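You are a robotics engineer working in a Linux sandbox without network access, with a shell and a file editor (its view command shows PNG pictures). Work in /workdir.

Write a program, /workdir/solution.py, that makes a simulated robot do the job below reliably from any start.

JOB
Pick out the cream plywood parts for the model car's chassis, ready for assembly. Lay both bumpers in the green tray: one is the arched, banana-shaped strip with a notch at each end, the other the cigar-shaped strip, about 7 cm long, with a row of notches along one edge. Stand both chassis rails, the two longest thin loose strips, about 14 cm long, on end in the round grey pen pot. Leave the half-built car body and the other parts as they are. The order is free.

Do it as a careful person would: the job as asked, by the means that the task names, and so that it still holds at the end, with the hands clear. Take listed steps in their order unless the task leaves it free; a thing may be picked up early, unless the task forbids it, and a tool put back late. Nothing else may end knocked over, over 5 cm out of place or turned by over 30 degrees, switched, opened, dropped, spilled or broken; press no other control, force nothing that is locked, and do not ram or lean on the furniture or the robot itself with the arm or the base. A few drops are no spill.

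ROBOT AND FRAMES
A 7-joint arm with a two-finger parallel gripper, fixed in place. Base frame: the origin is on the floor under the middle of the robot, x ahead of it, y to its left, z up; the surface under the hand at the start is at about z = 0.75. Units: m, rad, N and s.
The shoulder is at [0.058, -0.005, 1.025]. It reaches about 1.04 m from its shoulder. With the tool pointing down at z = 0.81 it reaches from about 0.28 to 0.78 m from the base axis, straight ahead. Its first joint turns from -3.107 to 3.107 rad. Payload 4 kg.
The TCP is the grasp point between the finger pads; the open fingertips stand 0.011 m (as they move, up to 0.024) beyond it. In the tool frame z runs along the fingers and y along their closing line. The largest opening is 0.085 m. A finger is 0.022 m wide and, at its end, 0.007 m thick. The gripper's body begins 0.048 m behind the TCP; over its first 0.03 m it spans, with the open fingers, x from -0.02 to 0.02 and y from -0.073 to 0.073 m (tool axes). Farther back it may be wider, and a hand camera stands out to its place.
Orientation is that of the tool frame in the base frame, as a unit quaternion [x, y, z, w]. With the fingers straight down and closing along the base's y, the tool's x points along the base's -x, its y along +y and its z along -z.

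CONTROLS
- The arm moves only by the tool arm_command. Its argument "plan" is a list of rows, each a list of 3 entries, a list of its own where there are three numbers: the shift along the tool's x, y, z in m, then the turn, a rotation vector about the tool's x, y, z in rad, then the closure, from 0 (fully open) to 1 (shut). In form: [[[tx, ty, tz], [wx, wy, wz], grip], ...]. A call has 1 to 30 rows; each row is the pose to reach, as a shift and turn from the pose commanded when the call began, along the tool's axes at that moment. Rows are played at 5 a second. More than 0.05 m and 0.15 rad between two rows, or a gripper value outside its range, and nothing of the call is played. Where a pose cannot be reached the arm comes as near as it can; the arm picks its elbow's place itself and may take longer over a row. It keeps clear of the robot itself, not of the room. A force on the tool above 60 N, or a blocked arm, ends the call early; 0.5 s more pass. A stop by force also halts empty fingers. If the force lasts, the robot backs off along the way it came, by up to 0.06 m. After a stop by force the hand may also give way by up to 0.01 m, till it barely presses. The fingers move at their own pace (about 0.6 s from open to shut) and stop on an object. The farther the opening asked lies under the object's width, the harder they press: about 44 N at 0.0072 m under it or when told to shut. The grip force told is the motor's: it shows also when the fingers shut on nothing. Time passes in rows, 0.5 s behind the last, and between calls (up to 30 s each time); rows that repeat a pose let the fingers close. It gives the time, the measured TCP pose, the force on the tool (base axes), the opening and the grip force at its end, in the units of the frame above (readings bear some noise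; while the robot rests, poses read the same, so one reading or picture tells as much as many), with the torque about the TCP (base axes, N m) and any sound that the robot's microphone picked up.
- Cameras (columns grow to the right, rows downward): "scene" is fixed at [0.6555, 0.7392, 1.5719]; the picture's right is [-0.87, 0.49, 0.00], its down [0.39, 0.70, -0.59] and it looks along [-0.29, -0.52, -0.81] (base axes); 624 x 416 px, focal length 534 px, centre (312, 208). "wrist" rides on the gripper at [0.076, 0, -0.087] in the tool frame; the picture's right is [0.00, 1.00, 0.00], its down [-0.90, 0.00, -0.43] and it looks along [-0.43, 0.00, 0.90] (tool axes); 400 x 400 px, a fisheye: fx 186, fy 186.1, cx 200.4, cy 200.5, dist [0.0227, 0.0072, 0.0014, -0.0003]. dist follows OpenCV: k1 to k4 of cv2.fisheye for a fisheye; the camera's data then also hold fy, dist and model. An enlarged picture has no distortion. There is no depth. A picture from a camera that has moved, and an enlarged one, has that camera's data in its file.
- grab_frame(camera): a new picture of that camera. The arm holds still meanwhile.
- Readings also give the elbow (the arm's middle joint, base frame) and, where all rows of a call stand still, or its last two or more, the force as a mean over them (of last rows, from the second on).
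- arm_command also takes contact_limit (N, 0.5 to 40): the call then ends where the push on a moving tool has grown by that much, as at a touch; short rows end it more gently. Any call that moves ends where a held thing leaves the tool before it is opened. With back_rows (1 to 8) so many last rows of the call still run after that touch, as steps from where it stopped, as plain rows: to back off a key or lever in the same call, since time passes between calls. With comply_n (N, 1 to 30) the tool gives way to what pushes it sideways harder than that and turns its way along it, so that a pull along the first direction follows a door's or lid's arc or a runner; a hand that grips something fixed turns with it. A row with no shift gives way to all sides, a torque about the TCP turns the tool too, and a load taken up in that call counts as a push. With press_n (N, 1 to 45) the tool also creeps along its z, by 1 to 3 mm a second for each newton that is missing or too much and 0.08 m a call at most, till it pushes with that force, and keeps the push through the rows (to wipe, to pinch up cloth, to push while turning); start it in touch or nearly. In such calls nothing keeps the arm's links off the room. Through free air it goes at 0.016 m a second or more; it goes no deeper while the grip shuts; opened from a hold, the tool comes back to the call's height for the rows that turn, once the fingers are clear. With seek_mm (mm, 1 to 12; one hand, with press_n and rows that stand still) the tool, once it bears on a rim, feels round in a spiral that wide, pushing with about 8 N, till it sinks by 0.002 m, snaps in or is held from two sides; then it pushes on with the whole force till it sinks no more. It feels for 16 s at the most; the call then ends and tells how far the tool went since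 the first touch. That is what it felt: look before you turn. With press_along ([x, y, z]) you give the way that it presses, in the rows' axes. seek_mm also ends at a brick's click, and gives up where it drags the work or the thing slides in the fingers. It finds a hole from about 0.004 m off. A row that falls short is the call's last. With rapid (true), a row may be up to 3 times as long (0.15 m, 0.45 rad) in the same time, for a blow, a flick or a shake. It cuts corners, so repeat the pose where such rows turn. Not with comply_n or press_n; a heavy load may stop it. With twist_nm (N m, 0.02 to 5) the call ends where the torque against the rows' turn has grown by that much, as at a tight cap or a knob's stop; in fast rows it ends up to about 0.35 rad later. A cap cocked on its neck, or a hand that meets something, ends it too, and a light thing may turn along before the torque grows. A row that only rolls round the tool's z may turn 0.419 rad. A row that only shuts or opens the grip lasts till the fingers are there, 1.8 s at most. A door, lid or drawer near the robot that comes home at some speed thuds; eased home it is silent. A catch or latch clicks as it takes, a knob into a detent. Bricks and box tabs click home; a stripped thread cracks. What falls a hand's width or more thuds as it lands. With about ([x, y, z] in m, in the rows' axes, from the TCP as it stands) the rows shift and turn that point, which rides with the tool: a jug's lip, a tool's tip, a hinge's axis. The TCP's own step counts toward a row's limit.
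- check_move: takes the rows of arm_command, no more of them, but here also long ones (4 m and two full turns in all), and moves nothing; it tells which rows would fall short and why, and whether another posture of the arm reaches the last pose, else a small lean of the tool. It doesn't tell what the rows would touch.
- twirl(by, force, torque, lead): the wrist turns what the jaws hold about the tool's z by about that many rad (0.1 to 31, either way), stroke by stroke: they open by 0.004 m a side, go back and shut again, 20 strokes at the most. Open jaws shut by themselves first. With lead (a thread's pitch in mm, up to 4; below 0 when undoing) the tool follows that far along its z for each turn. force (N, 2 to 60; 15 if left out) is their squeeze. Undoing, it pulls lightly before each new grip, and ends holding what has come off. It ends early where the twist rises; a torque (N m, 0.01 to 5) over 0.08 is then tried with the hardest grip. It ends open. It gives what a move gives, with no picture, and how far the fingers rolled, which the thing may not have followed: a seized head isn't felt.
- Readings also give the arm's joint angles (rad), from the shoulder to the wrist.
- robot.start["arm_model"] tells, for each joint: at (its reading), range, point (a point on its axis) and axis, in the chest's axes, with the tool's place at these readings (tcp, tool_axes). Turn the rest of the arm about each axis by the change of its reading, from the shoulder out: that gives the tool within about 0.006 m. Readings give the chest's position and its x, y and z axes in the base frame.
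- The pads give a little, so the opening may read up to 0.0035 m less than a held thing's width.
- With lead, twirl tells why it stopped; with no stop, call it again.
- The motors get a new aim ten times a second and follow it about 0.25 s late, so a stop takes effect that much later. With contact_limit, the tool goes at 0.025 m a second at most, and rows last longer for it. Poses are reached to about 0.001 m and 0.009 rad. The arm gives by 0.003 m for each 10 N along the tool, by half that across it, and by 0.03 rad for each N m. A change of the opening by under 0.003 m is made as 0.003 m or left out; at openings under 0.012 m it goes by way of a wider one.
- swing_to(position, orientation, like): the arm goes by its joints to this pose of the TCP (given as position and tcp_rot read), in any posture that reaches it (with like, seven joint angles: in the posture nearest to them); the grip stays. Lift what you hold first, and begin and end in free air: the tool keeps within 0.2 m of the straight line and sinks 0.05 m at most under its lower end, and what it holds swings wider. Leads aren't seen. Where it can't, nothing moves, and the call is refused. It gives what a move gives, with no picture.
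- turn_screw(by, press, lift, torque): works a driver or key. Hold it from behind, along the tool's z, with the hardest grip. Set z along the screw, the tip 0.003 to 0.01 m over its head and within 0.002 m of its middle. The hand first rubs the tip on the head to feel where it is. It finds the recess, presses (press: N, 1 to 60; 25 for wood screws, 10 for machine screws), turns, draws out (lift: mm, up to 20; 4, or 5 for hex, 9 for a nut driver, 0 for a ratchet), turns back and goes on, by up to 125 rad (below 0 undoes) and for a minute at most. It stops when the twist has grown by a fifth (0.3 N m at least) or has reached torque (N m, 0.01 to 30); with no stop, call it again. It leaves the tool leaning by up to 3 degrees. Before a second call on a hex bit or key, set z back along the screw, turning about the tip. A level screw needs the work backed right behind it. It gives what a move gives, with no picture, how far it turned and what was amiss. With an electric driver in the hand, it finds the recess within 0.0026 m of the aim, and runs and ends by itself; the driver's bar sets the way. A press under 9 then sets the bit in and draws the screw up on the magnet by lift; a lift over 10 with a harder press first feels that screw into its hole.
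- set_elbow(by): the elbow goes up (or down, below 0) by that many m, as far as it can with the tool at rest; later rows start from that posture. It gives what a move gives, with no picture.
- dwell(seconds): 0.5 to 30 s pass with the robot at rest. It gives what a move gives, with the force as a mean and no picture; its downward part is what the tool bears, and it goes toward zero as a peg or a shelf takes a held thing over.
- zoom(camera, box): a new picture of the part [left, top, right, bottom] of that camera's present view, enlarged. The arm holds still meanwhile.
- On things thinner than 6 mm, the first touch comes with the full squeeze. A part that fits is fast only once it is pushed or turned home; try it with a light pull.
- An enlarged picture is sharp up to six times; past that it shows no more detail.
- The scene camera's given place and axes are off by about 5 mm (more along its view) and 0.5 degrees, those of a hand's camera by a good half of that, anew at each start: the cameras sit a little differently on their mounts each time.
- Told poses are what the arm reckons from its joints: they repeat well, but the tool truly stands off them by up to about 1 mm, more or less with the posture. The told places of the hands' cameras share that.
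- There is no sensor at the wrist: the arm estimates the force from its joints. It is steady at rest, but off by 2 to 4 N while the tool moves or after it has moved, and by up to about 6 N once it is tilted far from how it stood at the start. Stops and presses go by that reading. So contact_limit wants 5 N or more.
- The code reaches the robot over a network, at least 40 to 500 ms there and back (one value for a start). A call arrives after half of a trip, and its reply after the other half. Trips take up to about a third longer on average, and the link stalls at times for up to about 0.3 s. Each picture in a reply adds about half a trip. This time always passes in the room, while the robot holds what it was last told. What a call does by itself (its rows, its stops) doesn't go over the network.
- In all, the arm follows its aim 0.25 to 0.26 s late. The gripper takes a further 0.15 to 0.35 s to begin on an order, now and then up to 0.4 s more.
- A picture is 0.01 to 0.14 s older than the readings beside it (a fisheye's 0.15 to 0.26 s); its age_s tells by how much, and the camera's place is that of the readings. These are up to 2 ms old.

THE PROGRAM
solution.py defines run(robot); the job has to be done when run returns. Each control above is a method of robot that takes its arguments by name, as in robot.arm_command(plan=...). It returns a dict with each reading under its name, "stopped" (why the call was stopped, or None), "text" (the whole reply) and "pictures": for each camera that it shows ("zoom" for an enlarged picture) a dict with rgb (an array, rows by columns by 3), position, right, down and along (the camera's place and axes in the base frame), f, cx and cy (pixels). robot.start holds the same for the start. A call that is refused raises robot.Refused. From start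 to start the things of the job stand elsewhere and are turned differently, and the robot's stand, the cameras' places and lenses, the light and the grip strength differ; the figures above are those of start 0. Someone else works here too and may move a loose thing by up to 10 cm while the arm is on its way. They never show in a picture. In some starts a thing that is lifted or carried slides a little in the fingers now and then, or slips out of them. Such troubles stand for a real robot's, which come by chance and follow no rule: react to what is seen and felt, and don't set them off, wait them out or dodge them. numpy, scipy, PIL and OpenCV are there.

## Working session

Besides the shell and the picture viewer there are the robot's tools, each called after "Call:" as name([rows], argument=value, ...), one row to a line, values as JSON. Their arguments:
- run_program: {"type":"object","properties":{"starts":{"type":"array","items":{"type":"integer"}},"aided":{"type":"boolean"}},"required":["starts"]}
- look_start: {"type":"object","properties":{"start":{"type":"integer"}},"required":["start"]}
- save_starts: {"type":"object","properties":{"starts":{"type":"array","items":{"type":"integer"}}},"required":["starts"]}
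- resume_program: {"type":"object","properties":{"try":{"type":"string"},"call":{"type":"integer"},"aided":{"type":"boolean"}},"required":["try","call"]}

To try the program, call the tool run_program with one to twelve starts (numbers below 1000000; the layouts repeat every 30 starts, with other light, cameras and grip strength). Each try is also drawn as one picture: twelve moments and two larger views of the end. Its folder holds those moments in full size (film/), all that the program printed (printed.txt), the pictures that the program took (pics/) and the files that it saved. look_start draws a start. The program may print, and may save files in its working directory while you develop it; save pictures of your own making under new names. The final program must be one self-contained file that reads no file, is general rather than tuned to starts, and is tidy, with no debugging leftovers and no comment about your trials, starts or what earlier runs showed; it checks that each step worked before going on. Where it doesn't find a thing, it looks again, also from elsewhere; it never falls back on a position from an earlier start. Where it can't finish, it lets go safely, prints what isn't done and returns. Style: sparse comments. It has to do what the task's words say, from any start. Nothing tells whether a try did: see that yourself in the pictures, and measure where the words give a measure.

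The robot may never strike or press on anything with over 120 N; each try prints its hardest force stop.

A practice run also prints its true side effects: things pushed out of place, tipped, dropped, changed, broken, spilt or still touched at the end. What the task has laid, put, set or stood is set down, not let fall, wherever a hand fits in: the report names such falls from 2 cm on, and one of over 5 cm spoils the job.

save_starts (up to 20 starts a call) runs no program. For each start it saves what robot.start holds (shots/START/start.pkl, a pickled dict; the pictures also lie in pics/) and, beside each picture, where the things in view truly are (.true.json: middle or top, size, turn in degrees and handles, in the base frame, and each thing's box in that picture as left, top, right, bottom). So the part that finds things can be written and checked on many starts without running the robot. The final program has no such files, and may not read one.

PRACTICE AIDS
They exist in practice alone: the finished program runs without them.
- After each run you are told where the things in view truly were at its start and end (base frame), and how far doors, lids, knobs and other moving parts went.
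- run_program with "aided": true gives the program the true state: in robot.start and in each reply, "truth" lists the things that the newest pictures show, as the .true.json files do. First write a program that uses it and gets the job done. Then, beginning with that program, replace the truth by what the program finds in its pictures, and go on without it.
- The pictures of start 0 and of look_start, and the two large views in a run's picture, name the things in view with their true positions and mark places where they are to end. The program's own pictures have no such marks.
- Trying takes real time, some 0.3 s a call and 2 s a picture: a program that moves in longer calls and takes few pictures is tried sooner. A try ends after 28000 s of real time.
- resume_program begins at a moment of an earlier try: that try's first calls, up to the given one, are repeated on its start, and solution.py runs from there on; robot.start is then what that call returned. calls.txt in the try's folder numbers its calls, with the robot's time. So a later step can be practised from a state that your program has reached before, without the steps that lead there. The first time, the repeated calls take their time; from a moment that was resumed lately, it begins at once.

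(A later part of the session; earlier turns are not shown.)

```bash
cd /workdir; cat src/a_head.py; sed -n 1,420p src/b_vision.py
```

```text
"""Lay the model car's two bumpers in the green tray and stand its two rails in the pen pot."""
from dataclasses import dataclass, replace
from functools import lru_cache
from itertools import product

import cv2
import numpy as np
from scipy import ndimage
from scipy.optimize import minimize
from scipy.spatial.distance import cdist
from scipy.spatial.transform import Rotation

TABLE = 0.75
PLY = 0.003
FACE = TABLE + PLY
TRAY_HALF = np.array([0.065, 0.045])
TRAY_WALL = 0.003
TRAY_FLOOR = TABLE + 0.0015
TRAY_TOP = TABLE + 0.016
POT_RADIUS = 0.04
POT_FLOOR = TABLE + 0.003
POT_TOP = TABLE + 0.098
CLUTTER_TOP = TABLE + 0.085
REACH = 0.95
FULL_GAP = 0.085
FIRM = 6.0
PAD_HALF = 0.011
PAD_THICK = 0.007
UP = np.array([0.0, 0.0, 1.0])

# Outlines of the plywood parts: x, y in mm about the middle of the bounding box.
RAIL_OUTLINE = [
    68.5, -6.5, 39.2, -6.5, 39.2, 0.5, 35.8, 0.5, 35.8, -6.5, -52.9, -6.5, -52.9, 0.6, -56.3, 0.6,
    -56.3, -6.5, -66.6, -6.5, -68.5, -1.6, -67.2, 2.4, -65.2, 4.7, -62.8, 5.9, -58.4, 6.5,
    -50.7, 6.5, -45.6, 5.9, -40.7, 4.2, -30.3, 3.5, -30.3, -1.5, -26.9, -1.5, -26.9, 3.5,
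    -24.4, 3.5, -19.1, 1.6, 8.2, 1.6, 9.3, 3.5, 10.8, 3.5, 10.8, -1.5, 14.2, -1.5, 14.2, 3.5,
    21.5, 3.5, 27.5, 5.8, 31.1, 6.4, 41.7, 6.5, 47.7, 5.7, 55.8, 3.6, 68.5, 3.5, 68.5, 0.2,
    63.4, 0.2, 63.4, -3.2, 68.5, -3.2]
CIGAR_OUTLINE = [
    -35.6, -3.0, -35.5, 4.7, -26.5, 6.5, -16.9, 7.6, 2.8, 8.3, 21.2, 6.9, 34.3, 4.5, 35.6, -4.3,
    31.6, -5.3, 31.6, -1.4, 28.2, -1.4, 28.2, -5.9, 14.5, -7.8, 14.5, -3.5, 11.1, -3.5,
    11.1, -8.0, -4.6, -8.3, -11.0, -7.8, -11.0, -3.1, -14.4, -3.1, -14.4, -7.4, -27.6, -4.7,
    -27.6, 0.3, -31.0, 0.3, -31.0, -3.9]
BANANA_OUTLINE = [
    31.5, -10.5, 28.7, -10.5, 28.7, -5.2, 25.4, -5.2, 25.4, -10.5, 20.7, -10.5, 20.4, -8.8,
    19.3, -7.8, 15.5, -6.0, 8.3, -4.6, 0.2, -4.0, -8.1, -4.3, -14.6, -5.5, -19.0, -7.6,
    -20.4, -10.5, -24.2, -10.5, -24.2, -5.3, -27.6, -5.3, -27.6, -10.5, -31.5, -10.5,
    -31.1, -2.3, -30.4, 1.0, -28.0, 4.8, -25.5, 6.8, -21.9, 8.3, -14.2, 9.6, -2.9, 10.5,
    8.0, 10.5, 17.5, 9.8, 25.2, 8.1, 29.0, 5.4, 30.7, 1.1]


# ---------------------------------------------------------------- geometry

def unit(v):
    return v / np.linalg.norm(v, axis=-1, keepdims=True)


def wrap(angle):
    return (angle + np.pi) % (2 * np.pi) - np.pi


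def heading(yaw):
    return np.array([np.cos(yaw), np.sin(yaw), 0.0])


def turn(vector):
    return cv2.Rodrigues(np.asarray(vector, float))[0]


def turn_of(matrix):
    return Rotation.from_matrix(matrix).as_rotvec()


def at_height(xy, z):
    xy = np.asarray(xy, float)[..., :2]
    return np.concatenate([xy, np.full(xy.shape[:-1] + (1,), z)], -1)


def circle(count):
    a = np.arange(count) * 2 * np.pi / count
    return np.stack([np.cos(a), np.sin(a), 0 * a], 1)


def ramp(x, zero, one):
    return np.clip((x - zero) / (one - zero), 0, 1)


def polish(score, start, steps):
    """The nearest maximum of a score: (parameters, value)."""
    start, steps = np.asarray(start, float), np.asarray(steps, float)
    n = len(start)
    best = minimize(lambda v: -score(start + v * steps), np.zeros(n), method="Nelder-Mead",
                    options={"initial_simplex": np.vstack([np.zeros(n), np.eye(n)]),
                             "xatol": 0.03, "fatol": 1e-4, "maxfev": 90 * n})
    return start + best.x * steps, -best.fun


def peaks(score, count, spacing):
    """The (row, column) of the highest places of a map, some way apart."""
    score = score.astype(np.float32)
    for _ in range(count):
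        row, col = np.unravel_index(np.argmax(score), score.shape)
        yield row, col
        cv2.circle(score, (int(col), int(row)), int(spacing), -9, -1)


class Shape:
    """A flat part's outline, with probe points on both sides of it."""

    def __init__(self, name, outline):
        self.name = name
        corners = np.array(outline, np.float32).reshape(-1, 2)
        self.corners = corners.astype(float) / 1000
        self.length = np.ptp(self.corners[:, 0])
        sides = np.roll(self.corners, -1, 0) - self.corners
        counts = (np.linalg.norm(sides, axis=1) / 0.001).astype(int) + 1
        self.edge = np.vstack([a + side * (np.arange(n)[:, None] + 0.5) / n
                               for a, side, n in zip(self.corners, sides, counts)])
        outward = np.sign(cv2.contourArea(corners, oriented=True)) * unit(sides)[:, ::-1] * [1, -1]
        self.normals = np.repeat(outward, counts, 0)
        low, high = corners.min(0) - 4, corners.max(0) + 4
        grid = np.array(list(product(np.arange(low[0], high[0], 0.73),
                                     np.arange(low[1], high[1], 0.47))))
        self.depth = np.array([cv2.pointPolygonTest(corners, tuple(p), True) for p in grid]) / 1000
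        self.probes = grid / 1000


RAIL = Shape("chassis rail", RAIL_OUTLINE)
CIGAR = Shape("cigar-shaped bumper", CIGAR_OUTLINE)
BANANA = Shape("banana-shaped bumper", BANANA_OUTLINE)


@dataclass
class Part:
    """A shape in space; the columns of axes run along it, across it and off its upper face."""
    shape: Shape
    centre: np.ndarray
    axes: np.ndarray
    score: float = 0.0

    @property
    def yaw(self):
        return np.arctan2(self.axes[1, 0], self.axes[0, 0])

    @property
    def raised(self):
        return self.centre[2] > FACE + 0.001

    def points(self, local):
        return self.centre + local @ self.axes[:, :2].T

    def outline(self):
        return self.points(self.shape.edge)

    def ends(self):
        return self.points(np.array([[-0.5, 0], [0.5, 0]]) * self.shape.length)

    def foot(self):
        return min(self.ends(), key=lambda end: end[2])

    def surroundings(self, share):
        return self.outline() + share * (self.outline() - self.centre)

    def moved(self, rotation, shift):
        return replace(self, centre=rotation @ self.centre + shift, axes=rotation @ self.axes)


def lying(shape, centre, yaw, mirror, score=0.0):
    axes = np.column_stack([heading(yaw), mirror * heading(yaw + np.pi / 2), UP])
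    return Part(shape, centre, axes, score)


@dataclass
class Tray:
    centre: np.ndarray
    yaw: float
    score: float = 0.0

    def points(self, local, z):
        return at_height(self.centre, z) + at_height(local, 0) @ turn(self.yaw * UP).T

    def room(self, points):
        """How far points lie inside the walls."""
        local = (at_height(points, 0) - at_height(self.centre, 0)) @ turn(self.yaw * UP)
        return (TRAY_HALF - TRAY_WALL - np.abs(local[..., :2])).min(-1)

    def walls(self):
        corners = TRAY_HALF * np.array([[1, 1], [-1, 1], [-1, -1], [1, -1]])
        ring = np.vstack([np.linspace(a, b, 40) for a, b in zip(corners, np.roll(corners, 1, 0))])
        inner = ring * (1 - TRAY_WALL / TRAY_HALF)
        return np.vstack([self.points(r, z) for r in (ring, inner)
                          for z in (TABLE + 0.008, TRAY_TOP)])


class Grid:
    """A raster over the table: columns along x, rows along y."""

    def __init__(self, low, high, step):
        self.low, self.step = np.asarray(low, float)[:2], step
        size = np.maximum(np.ceil((np.asarray(high)[:2] - self.low) / step).astype(int), 8)
        self.xy = self.low + step * np.stack(np.meshgrid(np.arange(size[0]), np.arange(size[1])), -1)
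        self.shape = self.xy.shape[:2]

    @classmethod
    def around(cls, centre, half, step):
        return cls(centre[:2] - half, centre[:2] + half, step)

    def fill(self, polygon):
        mask = np.zeros(self.shape, np.uint8)
        cells = np.round((polygon[:, :2] - self.low) / self.step).astype(np.int32)
        return cv2.fillPoly(mask, [cells], 1) > 0


# ---------------------------------------------------------------- vision

SURE = 0.78
PAD_SEEN_SHORT = np.array([0.002, 0.0, 0.0011])  # from the pads' visible tips to where they touch


class View:
    """A picture, its camera, and how much each pixel looks like each material."""

    def __init__(self, picture, shift=0.0, tool=None):
        self.camera, self.tool = picture, tool
        self.eye = np.array(picture["position"], float) + shift
        self.axes = np.array([picture["right"], picture["down"], picture["along"]], float)
        self.rgb = np.asarray(picture["rgb"], np.float32)[..., :3]
        self.hidden = np.zeros(self.rgb.shape[:2], np.uint8)
        red, green, blue = cv2.split(cv2.GaussianBlur(self.rgb, (0, 0), 0.6) + 1)
        self.blue = (red < 0.55 * blue) & (green < 0.9 * blue) & (blue > 75)
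        red0, green0, blue0 = self.table_colour()
        lit = (red - red0) / np.maximum(blue0 - red0, 30)
        self.cream = ramp(lit, 0.2, 0.7) * ramp(blue / red, 0.45, 0.6)
        self.green = ramp(green / np.maximum(red, blue), 1.05, 1.25) * ramp(green, 10, 25)
        self.neutral = ramp(red / blue, 0.4, 0.8) * ramp(red / blue, 1.5, 1.25) * (1 - self.green)
        self.grey = self.neutral * ramp(green / green0, 0.35, 0.55) * ramp(green / green0, 1.65, 1.35)
        self.bare = ((red / blue < red0 / blue0 + 0.2) & (green < 0.95 * blue)
                     & (blue > 0.45 * blue0)).astype(np.float32)

    def table_colour(self):
        """The blue top's colour near each pixel: the reference for light and colour cast."""
        height, width = self.blue.shape
        weight = self.blue.astype(np.float32)
        stack = cv2.resize(np.dstack([self.rgb * weight[..., None], weight]),
                           (width // 8, height // 8), interpolation=cv2.INTER_AREA)
        stack = (cv2.GaussianBlur(stack, (0, 0), 2) + 0.02 * cv2.GaussianBlur(stack, (0, 0), 8)
                 + 1e-4 * np.float32([40, 120, 200, 1]))
        return cv2.split(cv2.resize(stack[..., :3] / stack[..., 3:], (width, height)) + 1)

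    def pixels(self, points):
        c = self.camera
        x, y, z = np.moveaxis((points - self.eye) @ self.axes.T, -1, 0)
        if c.get("model") == "fisheye":
            r = np.hypot(x, y) + 1e-9
            t = np.arctan2(r, z)
            scale = t * np.polyval(list(c["dist"][::-1]) + [1], t * t) / r
            ahead = t < 1.1
        else:
            scale, ahead = 1 / np.maximum(z, 1e-3), z > 1e-3
        uv = np.stack([c["cx"] + c["f"] * x * scale, c["cy"] + c.get("fy", c["f"]) * y * scale], -1)
        return np.where(ahead[..., None], uv, -1e4).astype(np.float32)

    def sample(self, layer, points):
        uv = self.pixels(points).reshape(-1, 2) - 0.5
        block = np.resize(uv, (len(uv) // 256 + 1, 256, 2))
        values = cv2.remap(layer, block, None, cv2.INTER_LINEAR).reshape(-1, *layer.shape[2:])
        return values[:len(uv)].reshape(points.shape[:-1] + layer.shape[2:])

    def top(self, layer, grid, z):
        return self.sample(layer, at_height(grid.xy, z))

    def sees(self, points):
        """Whether points are in the picture and, for the wrist camera, short of the fingers."""
        uv = self.pixels(points)
        seen = np.all((uv > 1) & (uv < np.array(self.blue.shape[::-1]) - 1), -1)
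        if self.tool is not None:
            ray = (points - self.eye) @ self.tool
            seen &= ray[..., 0] > -0.56 * ray[..., 2]
        return seen & (self.sample(self.hidden, points) == 0)

    def hide(self, corners):
        """Count what lies behind a convex body as unseen."""
        hull = cv2.convexHull(self.pixels(corners).astype(np.int32))
        cv2.fillPoly(self.hidden, [hull], 1)
        cv2.polylines(self.hidden, [hull], True, 1, 5)

    def hide_floor(self):
        """Count what lies beyond the table's edge as unseen."""
        top = ndimage.binary_opening(self.blue | (self.green > 0.5), iterations=2)
        if top.any():
            hull = cv2.convexHull(np.argwhere(top)[:, ::-1].astype(np.int32))
            self.hidden |= cv2.fillPoly(np.ones_like(self.hidden), [hull], 0)

    def grain(self, point):
        """The size of a pixel at a point."""
        return np.linalg.norm(point - self.eye) / self.camera["f"]

    def onto(self, points, z):
        """Where the rays through points meet a level plane."""
        ray = points - self.eye
        return self.eye + ray * ((z - self.eye[2]) / np.minimum(ray[..., 2:], -1e-3))


def table_outline(views):
    grid = Grid.around(np.zeros(2), 1.3, 0.005)
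    blue = np.any([v.top(v.blue.astype(np.float32), grid, TABLE) > 0.5 for v in views], 0)
    labels, count = ndimage.label(ndimage.binary_opening(blue, iterations=2))
    if not count:
        return REACH * circle(24)[:, :2]
    main = labels == np.argmax(np.bincount(labels.ravel())[1:]) + 1
    return cv2.convexHull(grid.xy[main].astype(np.float32))[:, 0].astype(float)


def probe(view, part, band):
    """The creaminess, and the depth inside the part, of the probes in view near its outline."""
    near = np.abs(part.shape.depth) < band
    points = part.points(part.shape.probes[near])
    shown = view.sample(view.hidden, points) == 0
    shown |= shown.mean() < 0.5
    return view.sample(view.cream, points[shown]), part.shape.depth[near][shown]


def contrast(view, part, band):
    """1 where the picture is cream just inside the part's outline and not just outside it."""
    cream, depth = probe(view, part, band)
    return cream[depth > 0].mean() - cream[depth <= 0].mean()


def filled(view, part):
    """Whether the picture is cream all over a part's place, as where another lies across it."""
    return view.sample(view.cream, part.points(part.shape.probes[part.shape.depth > 0.002])).mean() > 0.8


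def likeness(view, part):
    """The correlation of the picture with the part's outline, blurred as the camera would."""
    blur = 0.0003 + 0.9 * view.grain(part.centre)
    cream, depth = probe(view, part, min(0.0015 + 2 * blur, 0.004))
    return np.corrcoef(cream, np.tanh(depth / blur))[0, 1] if cream.std() > 0.05 else 0.0


def relief(view, part, band):
    """1 where a dark side or a shadow runs all round a cream part's outline."""
    edge, step = part.shape.edge, band / 2 * part.shape.normals
    inner, rim, outer = (np.log(view.sample(view.rgb, part.points(edge + k * step))[:, 0] + 10)
                         for k in (-1, 0.5, 1))
    fall = np.clip((inner - np.minimum(rim, outer)) / 0.12, -1, 1)
    fall *= view.sample(view.cream, part.points(edge - step))
    shown = view.sees(part.points(edge))
    return fall[shown].sum() / max(shown.sum(), 0.6 * len(edge))


def refine(view, part, measure, bands):
    """Refine a level part's place and turn, and its height by its apparent size."""
    def posed(v):
        centre = view.onto(part.centre + [v[0], v[1], 0], part.centre[2] + v[3])
        return replace(part, centre=centre, axes=turn(v[2] * UP) @ part.axes)

    def score(v):
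        return measure(view, posed(v), band) - 150 * v[3] ** 2

    v = np.zeros(4)
    slides = np.array([np.r_[part.axes[:2, :2] @ offset, 0, 0]
                       for offset in product(np.arange(-0.008, 0.009, 0.002), (-0.003, 0, 0.003))])
    for band in bands:
        v, _ = polish(score, max(v + slides, key=score),
                      [band / 3, band / 3, 0.6 * band / part.shape.length, 0.002])
    return posed(v)


def fit_lying(view, part):
    best = refine(view, part, contrast, (0.004, max(0.0015, 2 * view.grain(part.centre))))
    return replace(best, score=likeness(view, best))


def fit_overlying(view, part):
    best = refine(view, part, relief, (0.004, 0.002))
    return replace(best, score=relief(view, best, 0.002) - 0.08)


def correlate(layer, grid, offsets, weights):
    """At each cell of a grid, the weighted sum of a layer's values at some offsets."""
    cells = np.round(offsets / grid.step).astype(int)
    half = np.abs(cells).max()
    kernel = np.zeros((2 * half + 1, 2 * half + 1), np.float32)
    np.add.at(kernel, tuple(cells.T[::-1] + half), weights)
    return cv2.filter2D(layer, -1, kernel, borderType=cv2.BORDER_CONSTANT)


def find_parts(view, shape, grid, count, allowed=None):
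    """The best places of a shape lying within a grid, best first."""
    cream = view.top(view.cream, grid, FACE)
    inside, ring = shape.depth > 0, (shape.depth < 0) & (shape.depth > -0.004)
    weight = inside / inside.sum() - ring / ring.sum()
    best, best_yaw = np.full(grid.shape, -9, np.float32), np.zeros(grid.shape)
    for yaw in np.arange(0, 2 * np.pi, 0.005 / shape.length):
        score = correlate(cream, grid, shape.probes @ turn(yaw * UP)[:2, :2].T, weight)
        best_yaw[score > best] = yaw
        best = np.maximum(best, score)
    if allowed is not None:
        best[~allowed] = -9
    found = []
    for cell in peaks(best, count, 0.4 * shape.length / grid.step):
        if best[cell] > 0.3:
            centre = at_height(grid.xy[cell], FACE)
            fits = [fit_lying(view, lying(shape, centre, best_yaw[cell] + flip, mirror))
                    for flip, mirror in ((0, 1), (0, -1), (np.pi, 1), (np.pi, -1))]
            found.append(max(fits, key=lambda p: p.score))
    return sorted(found, key=lambda p: -p.score)


def find_overlying(view, shape, grid):
    """The best place of a shape that lies on other pale things and shows only by its relief."""
    z = FACE + PLY
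    red = cv2.GaussianBlur(np.log(view.top(view.rgb, grid, z)[..., 0] + 10), (0, 0), 0.8)
    slopes = np.array(np.gradient(red)[::-1])
    slopes *= view.sees(at_height(grid.xy, z)) / (np.hypot(*slopes) + 0.03)
    found = []
    for yaw, mirror in product(np.arange(0, 2 * np.pi, 0.003 / shape.length), (1, -1)):
        axes = lying(shape, None, yaw, mirror).axes[:2, :2]
        score = sum(correlate(slope, grid, shape.edge @ axes.T, -weights)
                    for slope, weights in zip(slopes, axes @ shape.normals.T))
        cell = np.unravel_index(np.argmax(score), score.shape)
        found.append(lying(shape, at_height(grid.xy[cell], z), yaw, mirror, score[cell]))
    found.sort(key=lambda p: -p.score)
    return max((fit_overlying(view, part) for part in found[:6]), key=lambda p: p.score)


def settled(view, part, z):
    """The part with its face at a likely height, unless it clearly lies higher."""
    if part.centre[2] > FACE + 0.007:
        return part
    return replace(part, centre=view.onto(part.centre, z))


def recognise(view, shape, grid):
    """The part of a shape that surely lies within a grid, or None."""
    parts = find_parts(view, shape, grid, 2)
    if parts and parts[0].score > SURE:
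        return settled(view, parts[0], FACE)
    part = find_overlying(view, shape, grid)
    return settled(view, part, FACE + PLY) if part.score > SURE else None


def litter(view, part):
    """Points on the flat things round a part."""
    grid = Grid.around(part.centre, part.shape.length / 2 + 0.03, 0.001)
    z = part.centre[2]
    taken = (view.top(np.maximum(view.bare, view.green), grid, z) < 0.5) & view.sees(at_height(grid.xy, z))
    own = ndimage.binary_dilation(grid.fill(part.outline()), iterations=3)
    taken = ndimage.binary_opening(taken & ~own & (view.top(view.cream, grid, z) > 0.4))
    taken[::2, ::2] = taken[1::2, 1::2] = False
    return at_height(grid.xy[taken], z - 0.001)


def sharpness(view, part, span, pads):
    """How well a part's outline, away from the fingers, runs along edges of a pale thing."""
    edge, step = part.shape.edge, span * part.shape.normals
    inner, outer = (view.sample(view.rgb, part.points(edge + k * step)) + 10 for k in (-1, 1))
    jump = ramp(np.abs(inner - outer).sum(1) / (inner + outer).sum(1), 0.01, 0.1)
    pale = ramp(inner[:, 0] / inner[:, 2], 0.6, 0.8) * ramp(inner[:, 1], 50, 80)
    free = np.linalg.norm(part.outline() - pads[:, None], axis=-1).min(0) > 0.014
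    return np.mean((jump * pale)[free])


def fit_held(view, part, pads):
    """The pose of a part between two pads: it may have slid, or swung about their axis."""
    pivot, axis, normal = pads.mean(0), unit(pads[1] - pads[0]), part.axes[:, 2]
    way = np.cross(axis, normal)

    def posed(v):
        rotation = turn(v[1] * axis) @ turn(v[3] * normal)
        slid = replace(part, centre=part.centre + v[0] * way + v[2] * axis)
        return slid.moved(rotation, pivot - rotation @ pivot)

    def score(v, span):
        return sharpness(view, posed(v), span, pads) - 0.05 * abs(v[1]) - abs(v[0])

    fits = []
    for skews in ([-0.03, 0, 0.03], [-0.12, -0.09, -0.06, 0.06, 0.09, 0.12]):
        starts = product(np.arange(-0.024, 0.025, 0.003), np.arange(-0.9, 0.91, 0.075), [0], skews)
        for v in [np.zeros(4)] + sorted(starts, key=lambda v: -score(v, 0.0016))[:4]:
            for span in (0.0016, 0.0008):
                v, value = polish(lambda v: score(v, span), v, [span, 0.03, span / 2, 0.012])
            fits.append((value, v))
        if max(fit[0] for fit in fits) > 0.8:
            break
    value, v = max(fits, key=lambda fit: fit[0])
    return replace(posed(v), score=value)


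def camera_offset(wide, narrow, gaps, tcp):
    """The wrist camera's offset on its mount, from its view of the pads at two openings."""
    change = np.abs(wide.rgb - narrow.rgb).sum(-1) / (wide.rgb.sum(-1) + narrow.rgb.sum(-1) + 60)
    change = ramp(cv2.GaussianBlur(change, (0, 0), 0.7), 0.04, 0.16)
    inside, outside = [], []
    for gap, side, depth in product(gaps, (1, -1), (0.0003, 0.0008, 0.0016)):
        tip, y = tip_length(gap), gap / 2
        edges = [([PAD_HALF, y + 0.001, tip], [PAD_HALF, y + 0.005, tip], [0.7, 0, 0.7], 10),
                 ([0.008, y, tip], [-0.008, y, tip], [0, -1, 0], 8),
                 ([-PAD_HALF, y, tip - 0.004], [-PAD_HALF, y, tip - 0.012], [0, -1, 0], 4)]
        for a, b, out, count in edges:
            line, step = np.linspace(a, b, count), depth * np.array(out)
            inside.append((line - step) * [1, side, 1])
            outside.append((line + step) * [1, side, 1])
    inside, outside = np.vstack(inside), np.vstack(outside)

    def score(offset):
        a, b = (wide.sample(change, tcp + (points - offset) @ wide.tool.T) for points in (inside, outside))
        return a.mean() - b.mean()

    steps = np.arange(-0.009, 0.0091, 0.0015)
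    start = max(product(steps, repeat=3), key=lambda v: score(np.array(v)))
    offset, value = polish(score, start, [0.0007] * 3)
    return offset - PAD_SEEN_SHORT, value


def find_tray(view, grid, allowed):
    green = (view.top(view.green, grid, TRAY_TOP - 0.008) > 0.5) & allowed
    labels, count = ndimage.label(ndimage.binary_closing(green, iterations=2))
    sizes = np.bincount(labels.ravel())[1:] * grid.step ** 2
    if not count or sizes.max() < 0.003:
        return None
    (x, y), (a, b), angle = cv2.minAreaRect(grid.xy[labels == np.argmax(sizes) + 1].astype(np.float32))
    patch = Grid.around(np.array([x, y]), 0.13, 0.001)
    # Bare table speaks against the tray; whatever lies in it or hides it says nothing.
    green = view.top(view.green, patch, TRAY_TOP) > 0.5
    bare = (view.top(view.bare, patch, TRAY_TOP) > 0.5) & ~green
    corners = TRAY_HALF * np.array([[1, 1], [-1, 1], [-1, -1], [1, -1]])

    def silhouette(v, grown=0.0):
        tray, ring = Tray(v[:2], v[2]), corners + grown * np.sign(corners)
        points = np.vstack([tray.points(ring, TRAY_TOP), view.onto(tray.points(ring, TABLE), TRAY_TOP)])
        return patch.fill(cv2.convexHull(points[:, :2].astype(np.float32))[:, 0])

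    def score(v):
        return sum(green[mask].sum() - bare[mask].sum()
                   for mask in (silhouette(v, grown) for grown in (-0.002, 0, 0.002))) / 3e4

    yaw = np.radians(angle) + (np.pi / 2 if b > a else 0)
    v, _ = max((polish(score, [x, y, yaw + k * np.pi / 2], [0.006, 0.006, 0.08]) for k in (0, 1)),
               key=lambda result: result[1])
    core = silhouette(v, -0.004)
    fringe = silhouette(v, 0.012) & ~silhouette(v, 0.004)
    if bare[core].mean() > 0.04 or green[fringe].mean() > 0.08 or green[core].mean() < 0.35:
        return None
    return Tray(v[:2], v[2], green[core].mean())


def pot_likeness(view, xy):
    """Evidence for the pot at xy: a grey floor with an edge, and a rim that stands out."""
    ring = circle(48)

    def across(points):
        """Outward directions, square to the line of sight."""
        normal = unit(np.cross(np.cross(UP, ring), points - view.eye))
        return normal * np.sign((normal * ring).sum(1, keepdims=True))

    def mean(values, points):
        seen = view.sees(points)
        return values[seen].sum() / max(seen.sum(), 0.7 * len(seen))

    base = at_height(xy, POT_FLOOR)
    disc = np.vstack([base + r * ring for r in (0.012, 0.024, 0.033)])
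    floor = mean(view.sample(view.grey, disc), disc)
    foot = base + (POT_RADIUS - 0.001) * ring
    rim = at_height(xy, POT_TOP - 0.003) + (POT_RADIUS - 0.001) * ring
    edge = ridge = 0.0
    for span in (0.004, 0.008):
        step = span * across(foot)
        edge += mean(view.sample(view.grey, foot - step) - view.sample(view.grey, foot + step), foot) / 2
        step = (span + 0.002) * across(rim)
        inner, middle, outer = (view.sample(view.rgb, rim + k * step) for k in (-1, 0, 1))
        jump = np.minimum(np.abs(middle - inner).sum(1), np.abs(middle - outer).sum(1))
        ridge += mean(ramp(jump / (middle.sum(1) + 30), 0.02, 0.2) * view.sample(view.neutral, rim), rim) / 2
    return floor * (edge + 2 * ridge)


def find_pot(view, grid, allowed):
    """The likeliest place of the pot, and its score."""
    r = np.hypot(*np.mgrid[-0.055:0.0551:grid.step, -0.055:0.0551:grid.step])
    disc, ring = r < 0.037, (r > 0.043) & (r < 0.055)
    kernel = (disc / disc.sum() - 0.7 * ring / ring.sum()).astype(np.float32)
    grey = view.top(view.grey, grid, POT_FLOOR) * view.sees(at_height(grid.xy, POT_FLOOR))
    score = cv2.filter2D(grey.astype(np.float32), -1, kernel, borderType=cv2.BORDER_CONSTANT)
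    score[~allowed] = -9
    shifts = 0.004 * np.array(list(product(range(-3, 4), repeat=2)))
    fits = []
    for cell in peaks(score, 3, 0.03 / grid.step):
        if score[cell] > 0.15:
            start = max(grid.xy[cell] + shifts, key=lambda xy: pot_likeness(view, xy))
            fits.append(polish(lambda xy: pot_likeness(view, xy), start, [0.002, 0.002]))
    return max(fits, key=lambda fit: fit[1], default=(np.zeros(2), 0.0))


def find_standing(view, pot):
    """Rails that lean in the pot, seen from above, each as its (foot, top)."""
    feet = Grid.around(pot, 0.036, 0.004).xy.reshape(-1, 2)
    feet = at_height(feet[np.linalg.norm(feet - pot[:2], axis=1) < 0.036], POT_FLOOR)
    rests = at_height(pot, POT_TOP) + (POT_RADIUS - 0.005) * circle(72)
    feet, rests = np.repeat(feet, len(rests), 0), np.tile(rests, (len(feet), 1))
    ways = unit(rests - feet)
    lines = feet[:, None] + ways[:, None] * np.linspace(0.02, RAIL.length - 0.006, 20)[:, None]
    side = 0.011 * unit(np.cross(ways, rests - view.eye))[:, None]
    grain = view.grain(rests[0])
    red, _, blue = cv2.split(cv2.GaussianBlur(view.rgb, (0, 0), 0.0012 / grain) + 1)
    bright, warm = (layer / np.percentile(view.sample(layer, feet[::72]), 35)
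                    for layer in (red, red / blue))
    # Plywood is brighter or warmer than the pot's floor, and less blue than what lies round that.
    inner = np.maximum(ramp(bright, 1.2, 1.45) * ramp(warm, 0.8, 0.9),
                       ramp(warm, 1.12, 1.25) * ramp(bright, 0.5, 0.8))
    outer = np.maximum(inner, ramp(warm, 0.85, 1.0))
    outside = np.linalg.norm(view.onto(lines, POT_FLOOR)[..., :2] - pot, axis=-1) > POT_RADIUS + 0.008
    middle, left, right = (np.where(outside, view.sample(outer, points), view.sample(inner, points))
                           for points in (lines, lines - side, lines + side))
    steps = np.linalg.norm(np.gradient(view.pixels(lines), axis=1), axis=-1) * grain
    evidence = (middle * (1 - 0.45 * (left + right)) - 0.3) * steps * np.where(outside, 1, 0.6)
    found = []
    while len(found) < 2 and evidence.sum(1).max() > 0.0105:
        best = np.argmax(evidence.sum(1))
        found.append((feet[best], feet[best] + RAIL.length * ways[best]))
        ends = view.pixels(np.array(found[-1])).astype(int)
        taken = cv2.line(np.zeros_like(red), tuple(ends[0]), tuple(ends[1]), 1, int(0.024 / grain))
        evidence[(view.sample(taken, lines) > 0.5) & (evidence > 0)] = 0
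    return found
```

```bash
cd /workdir; cat src/c_arm.py
```

```text
# ---------------------------------------------------------------- arm

class Mishap(Exception):
    """A step did not go as planned."""


@dataclass
class Pose:
    """A TCP pose: tool x heads along yaw (not wrapped), tilt swings the fingers that way."""
    p: np.ndarray
    yaw: float
    tilt: float = 0.0
    lean: float = 0.0

    @property
    def R(self):
        return turn(self.yaw * UP) @ turn([self.lean, 0, 0]) @ turn([0, -self.tilt, 0]) * [1, -1, -1]

    def shifted(self, by):
        return replace(self, p=self.p + by)

    def unwound(self, roll=0.0):
        """The same pose, with the yaw that leaves the last joint nearest to a given roll."""
        ahead = np.arctan2(self.p[1], self.p[0]) + roll
        return replace(self, yaw=ahead + wrap(self.yaw - ahead))

    def carry(self, part):
        """A part given in the tool frame, in the base frame."""
        return part.moved(self.R, self.p)

    def take(self, part):
        return part.moved(self.R.T, -self.R.T @ self.p)


def between(poses, step, swing):
    """Poses along straight legs, at most step and swing apart; the first is left out."""
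    path = []
    for a, b in zip(poses, poses[1:]):
        u, v = (np.r_[pose.p, pose.yaw, pose.tilt, pose.lean] for pose in (a, b))
        count = max(np.linalg.norm(v[:3] - u[:3]) / step, np.linalg.norm(v[3:] - u[3:]) / swing, 1)
        path += [Pose(w[:3], *w[3:]) for w in np.linspace(u, v, int(np.ceil(count)) + 1)[1:]]
    return path


def tip_length(gap):
    """How far the fingertips stand beyond the TCP; they swing on links as they close."""
    return np.sqrt(0.0575 ** 2 - (gap / 2 - 0.0055) ** 2) - 0.033


def tip_corners(gap):
    y = gap / 2 + PAD_THICK
    return np.array(list(product((-PAD_HALF, PAD_HALF), (-y, y), [tip_length(gap)])))


def box_distance(points, low, high):
    out = np.maximum(low - points, points - high)
    return np.linalg.norm(np.maximum(out, 0), axis=-1) + np.minimum(out.max(-1), 0)


def hand_boxes(gap):
    """The +y half of the hand as boxes in the tool frame, from the pad back to the wrist."""
    tip, y = tip_length(gap), gap / 2
    return np.array([
        [[-PAD_HALF, y, tip - 0.038], [PAD_HALF, y + PAD_THICK, tip]],
        [[-PAD_HALF, y, tip - 0.045], [PAD_HALF, y + 0.013, tip - 0.007]],
        [[-0.015, 0, tip - 0.055], [0.015, y + 0.026, tip - 0.036]],
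        [[-0.019, 0, -0.047], [0.019, y + 0.041, -0.028]],
        [[-0.020, 0, -0.100], [0.020, min(y + 0.055, 0.075), -0.047]],
        [[-0.055, 0, -0.122], [0.098, 0.018, -0.081]],
        [[-0.038, 0, -0.330], [0.038, 0.038, -0.098]],
        [[0.030, 0, -0.175], [0.078, 0.047, -0.133]]])


def clearance(pose, gap, obstacles, load=None):
    """The distance, up to 0.03 m, from the hand and what it holds to a cloud of points."""
    boxes, tip = hand_boxes(gap), tip_length(gap)
    local = (obstacles - pose.p) @ pose.R
    local = local[(np.abs(local[:, 1]) < 0.105) & (np.abs(local[:, 0] - 0.03) < 0.15)]
    folded = np.column_stack([local[:, 0], np.abs(local[:, 1]), local[:, 2]])
    least = box_distance(folded[folded[:, 2] < tip + 0.03, None], boxes[:, 0], boxes[:, 1]).min(initial=0.03)
    if load is not None:
        half = load.shape.corners.max(0)
        inside = box_distance((local - load.centre) @ load.axes, np.r_[-half, -PLY], np.r_[half, 0])
        least = min(least, inside.min(initial=0.03))
    return least


class Kinematics:
    def __init__(self, start):
        model = start["arm_model"]
        chest, origin = np.array(start["chest axes"]).T, np.array(start["chest position"])
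        self.zero = np.array(model["at"])
        self.low, self.high = np.array(model["range"]).T
        self.points = np.array(model["point"]) @ chest.T + origin
        self.axes = unit(np.array(model["axis"]) @ chest.T)
        self.tcp = chest @ model["tcp"] + origin
        self.tool = Rotation.from_matrix(chest @ np.array(model["tool_axes"]).T).as_matrix()

    def forward(self, q):
        R, t, points, axes = np.eye(3), np.zeros(3), [], []
        for point, axis, angle in zip(self.points, self.axes, q - self.zero):
            points.append(R @ point + t)
            axes.append(R @ axis)
            R = R @ turn(axis * angle)
            t = points[-1] - R @ point
        return R @ self.tcp + t, R @ self.tool, np.array(points), np.array(axes)

    def solve(self, pose, q):
        """Joint angles near q that reach a pose, or None."""
        goal = pose.R
        for _ in range(30):
            p, R, points, axes = self.forward(q)
            error = np.r_[pose.p - p, 0.3 * cv2.Rodrigues(goal @ R.T)[0].ravel()]
            if np.linalg.norm(error) < 5e-4:
                return q
            J = np.vstack([np.cross(axes, p - points).T, 0.3 * axes.T])
            change = J.T @ np.linalg.solve(J @ J.T + 1e-4 * np.eye(6), error)
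            q = np.clip(q + change * min(1, 0.4 / np.abs(change).max()), self.low + 0.03, self.high - 0.03)
        return None

    def in_reach(self, pose):
        shoulder, elbow, wrist = self.points[[1, 3, 5]]
        span = np.linalg.norm(pose.p - pose.R[:, 2] * np.linalg.norm(self.tcp - wrist) - shoulder)
        return 0.24 < span < np.linalg.norm(elbow - shoulder) + np.linalg.norm(wrist - elbow) - 0.003

    def drawn_in(self, pose):
        """The pose, moved towards the base as far as it takes to reach it."""
        poses = (pose.shifted(-by * unit(at_height(pose.p, 0))) for by in np.arange(0, 0.3, 0.01))
        return next(filter(self.in_reach, poses), pose)

    def way(self, start, goal):
        """Poses on the line from start to goal, drawn in where that is out of reach."""
        return [self.drawn_in(pose) for pose in [start] + between([start, goal], 0.12, 0.4)]

    def upright(self, pose):
        """The elbow-up posture at a pose whose tool points about down."""
        ahead = np.arctan2(pose.p[1], pose.p[0] - self.points[0, 0])
        return self.solve(pose, np.array([ahead, 0.5, 0, 1.6, 0, 1.0, pose.yaw - ahead]))

    def strain(self, q):
        """A cost for joints near their ends, a stretched wrist or an elbow swung out."""
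        room = np.minimum(q - self.low, self.high - q)
        return (ramp(room, 0.3, 0.03) ** 2).sum() + ramp(q[5], 0.45, 0.05) ** 2 + 0.5 * q[2] ** 2

    def trace(self, q, poses):
        """Follow legs between poses: the last posture (None if out of reach) and the worst strain."""
        worst = 0.0
        for pose in between(poses, 0.08, 0.3):
            q = self.solve(pose, q)
            if q is None:
                return None, np.inf
            worst = max(worst, self.strain(q))
        return q, worst


class Arm:
    def __init__(self, robot):
        self.robot, self.kinematics = robot, Kinematics(robot.start)
        self.closure, self.load = 0.0, None
        self.read(robot.start)
        self.pose = self.measured

    def read(self, reply):
        self.q = np.array(reply["joint angles"])
        self.gap, self.squeeze = reply["finger_gap"], reply["grasp_force"]
        yaw, lean, tilt = Rotation.from_matrix(
            Rotation.from_quat(reply["tcp_rot"]).as_matrix() * [1, -1, -1]).as_euler("ZXY")
        self.measured = Pose(np.array(reply["position"]), yaw, -tilt, lean).unwound(self.q[6])

    def settle(self):
        self.read(self.robot.dwell(seconds=0.8))

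    def rows(self, path):
        R, rows, last = self.pose.R, [], np.zeros(3)
        for pose in path:
            spin = turn_of(R.T @ pose.R)
            if np.linalg.norm(spin - last) > np.pi:
                spin -= 2 * np.pi * unit(spin)
            rows.append([((pose.p - self.pose.p) @ R).tolist(), spin.tolist(), self.closure])
            last = spin
        return rows

    def can_follow(self, poses):
        path = between([self.pose] + poses, 0.3, 0.7)
        path = path[::-(len(path) // 31 + 1)][::-1]
        try:
            return not self.robot.check_move(plan=self.rows(path)).get("would fall short")
        except self.robot.Refused:
            return True

    def play(self, path, **limits):
        """Returns why the rows were stopped, if they were."""
        reply = self.robot.arm_command(plan=self.rows(path), **limits)
        self.read(reply)
        stopped = reply["stopped"]
        self.pose = self.measured if stopped or "out of reach" in reply["text"] else path[-1]
        if self.load is not None:
            if self.gap < 0.005 or "left the tool" in (stopped or ""):
                self.load = None
                raise Mishap("the part slipped out of the fingers")
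            if self.squeeze < FIRM and self.closure < 1:
                self.grip(0)
        return stopped

    def go(self, *poses, step=0.035):
        path = between([self.pose, *poses], step, 0.1)
        for k in range(0, len(path), 30):
            leg = path[k:k + 30]
            stopped = self.play(leg)
            off, askew = self.measured.p - leg[-1].p, turn_of(self.measured.R.T @ leg[-1].R)
            if stopped or np.linalg.norm(off) > 0.005 or np.linalg.norm(askew) > 0.04:
                self.pose = self.measured
                raise Mishap(stopped or "the arm fell short")

    def rise(self, height):
        """Go straight up as far as the arm reaches, then up and inwards."""
        if self.pose.p[2] < height - 0.001:
            top = replace(self.pose, p=at_height(self.pose.p, height))
            straight = list(filter(self.kinematics.in_reach, between([self.pose, top], 0.01, 1)))
            self.go(*straight[-1:], self.kinematics.drawn_in(top))

    def touch(self, goal, early, late):
        """Feel straight down to a pose, slowly from early above it to late under it.

        Returns how far above the pose the touch came, or None.
        """
        for height, step, limit in ((early, 0.005, 10), (-late, 0.001, 5)):
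            path = between([self.pose, goal.shifted(height * UP)], step, 0.1)
            for k in range(0, len(path), 30):
                if self.play(path[k:k + 30], contact_limit=limit):
                    self.pose = replace(goal, p=at_height(goal.p, self.measured.p[2]))
                    return self.measured.p[2] - goal.p[2]
        return None

    def grip(self, gap):
        self.closure = float(np.clip(1 - gap / FULL_GAP, 0, 1))
        self.play([self.pose])

    def release(self, gap):
        self.load = None
        self.grip(gap)
        if self.gap < gap - 0.003:
            self.grip(gap)

    def swing(self, pose):
        """Go by the joints to the upright posture at a pose; False if that can't be done."""
        q = self.kinematics.upright(pose)
        if q is None:
            return False
        try:
            reply = self.robot.swing_to(position=pose.p.tolist(), like=q.tolist(),
                                        orientation=Rotation.from_matrix(pose.R).as_quat().tolist())
        except self.robot.Refused:
            return False
        self.read(reply)
        self.pose = self.measured if reply["stopped"] else pose.unwound(self.q[6])
        return not reply["stopped"]
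```

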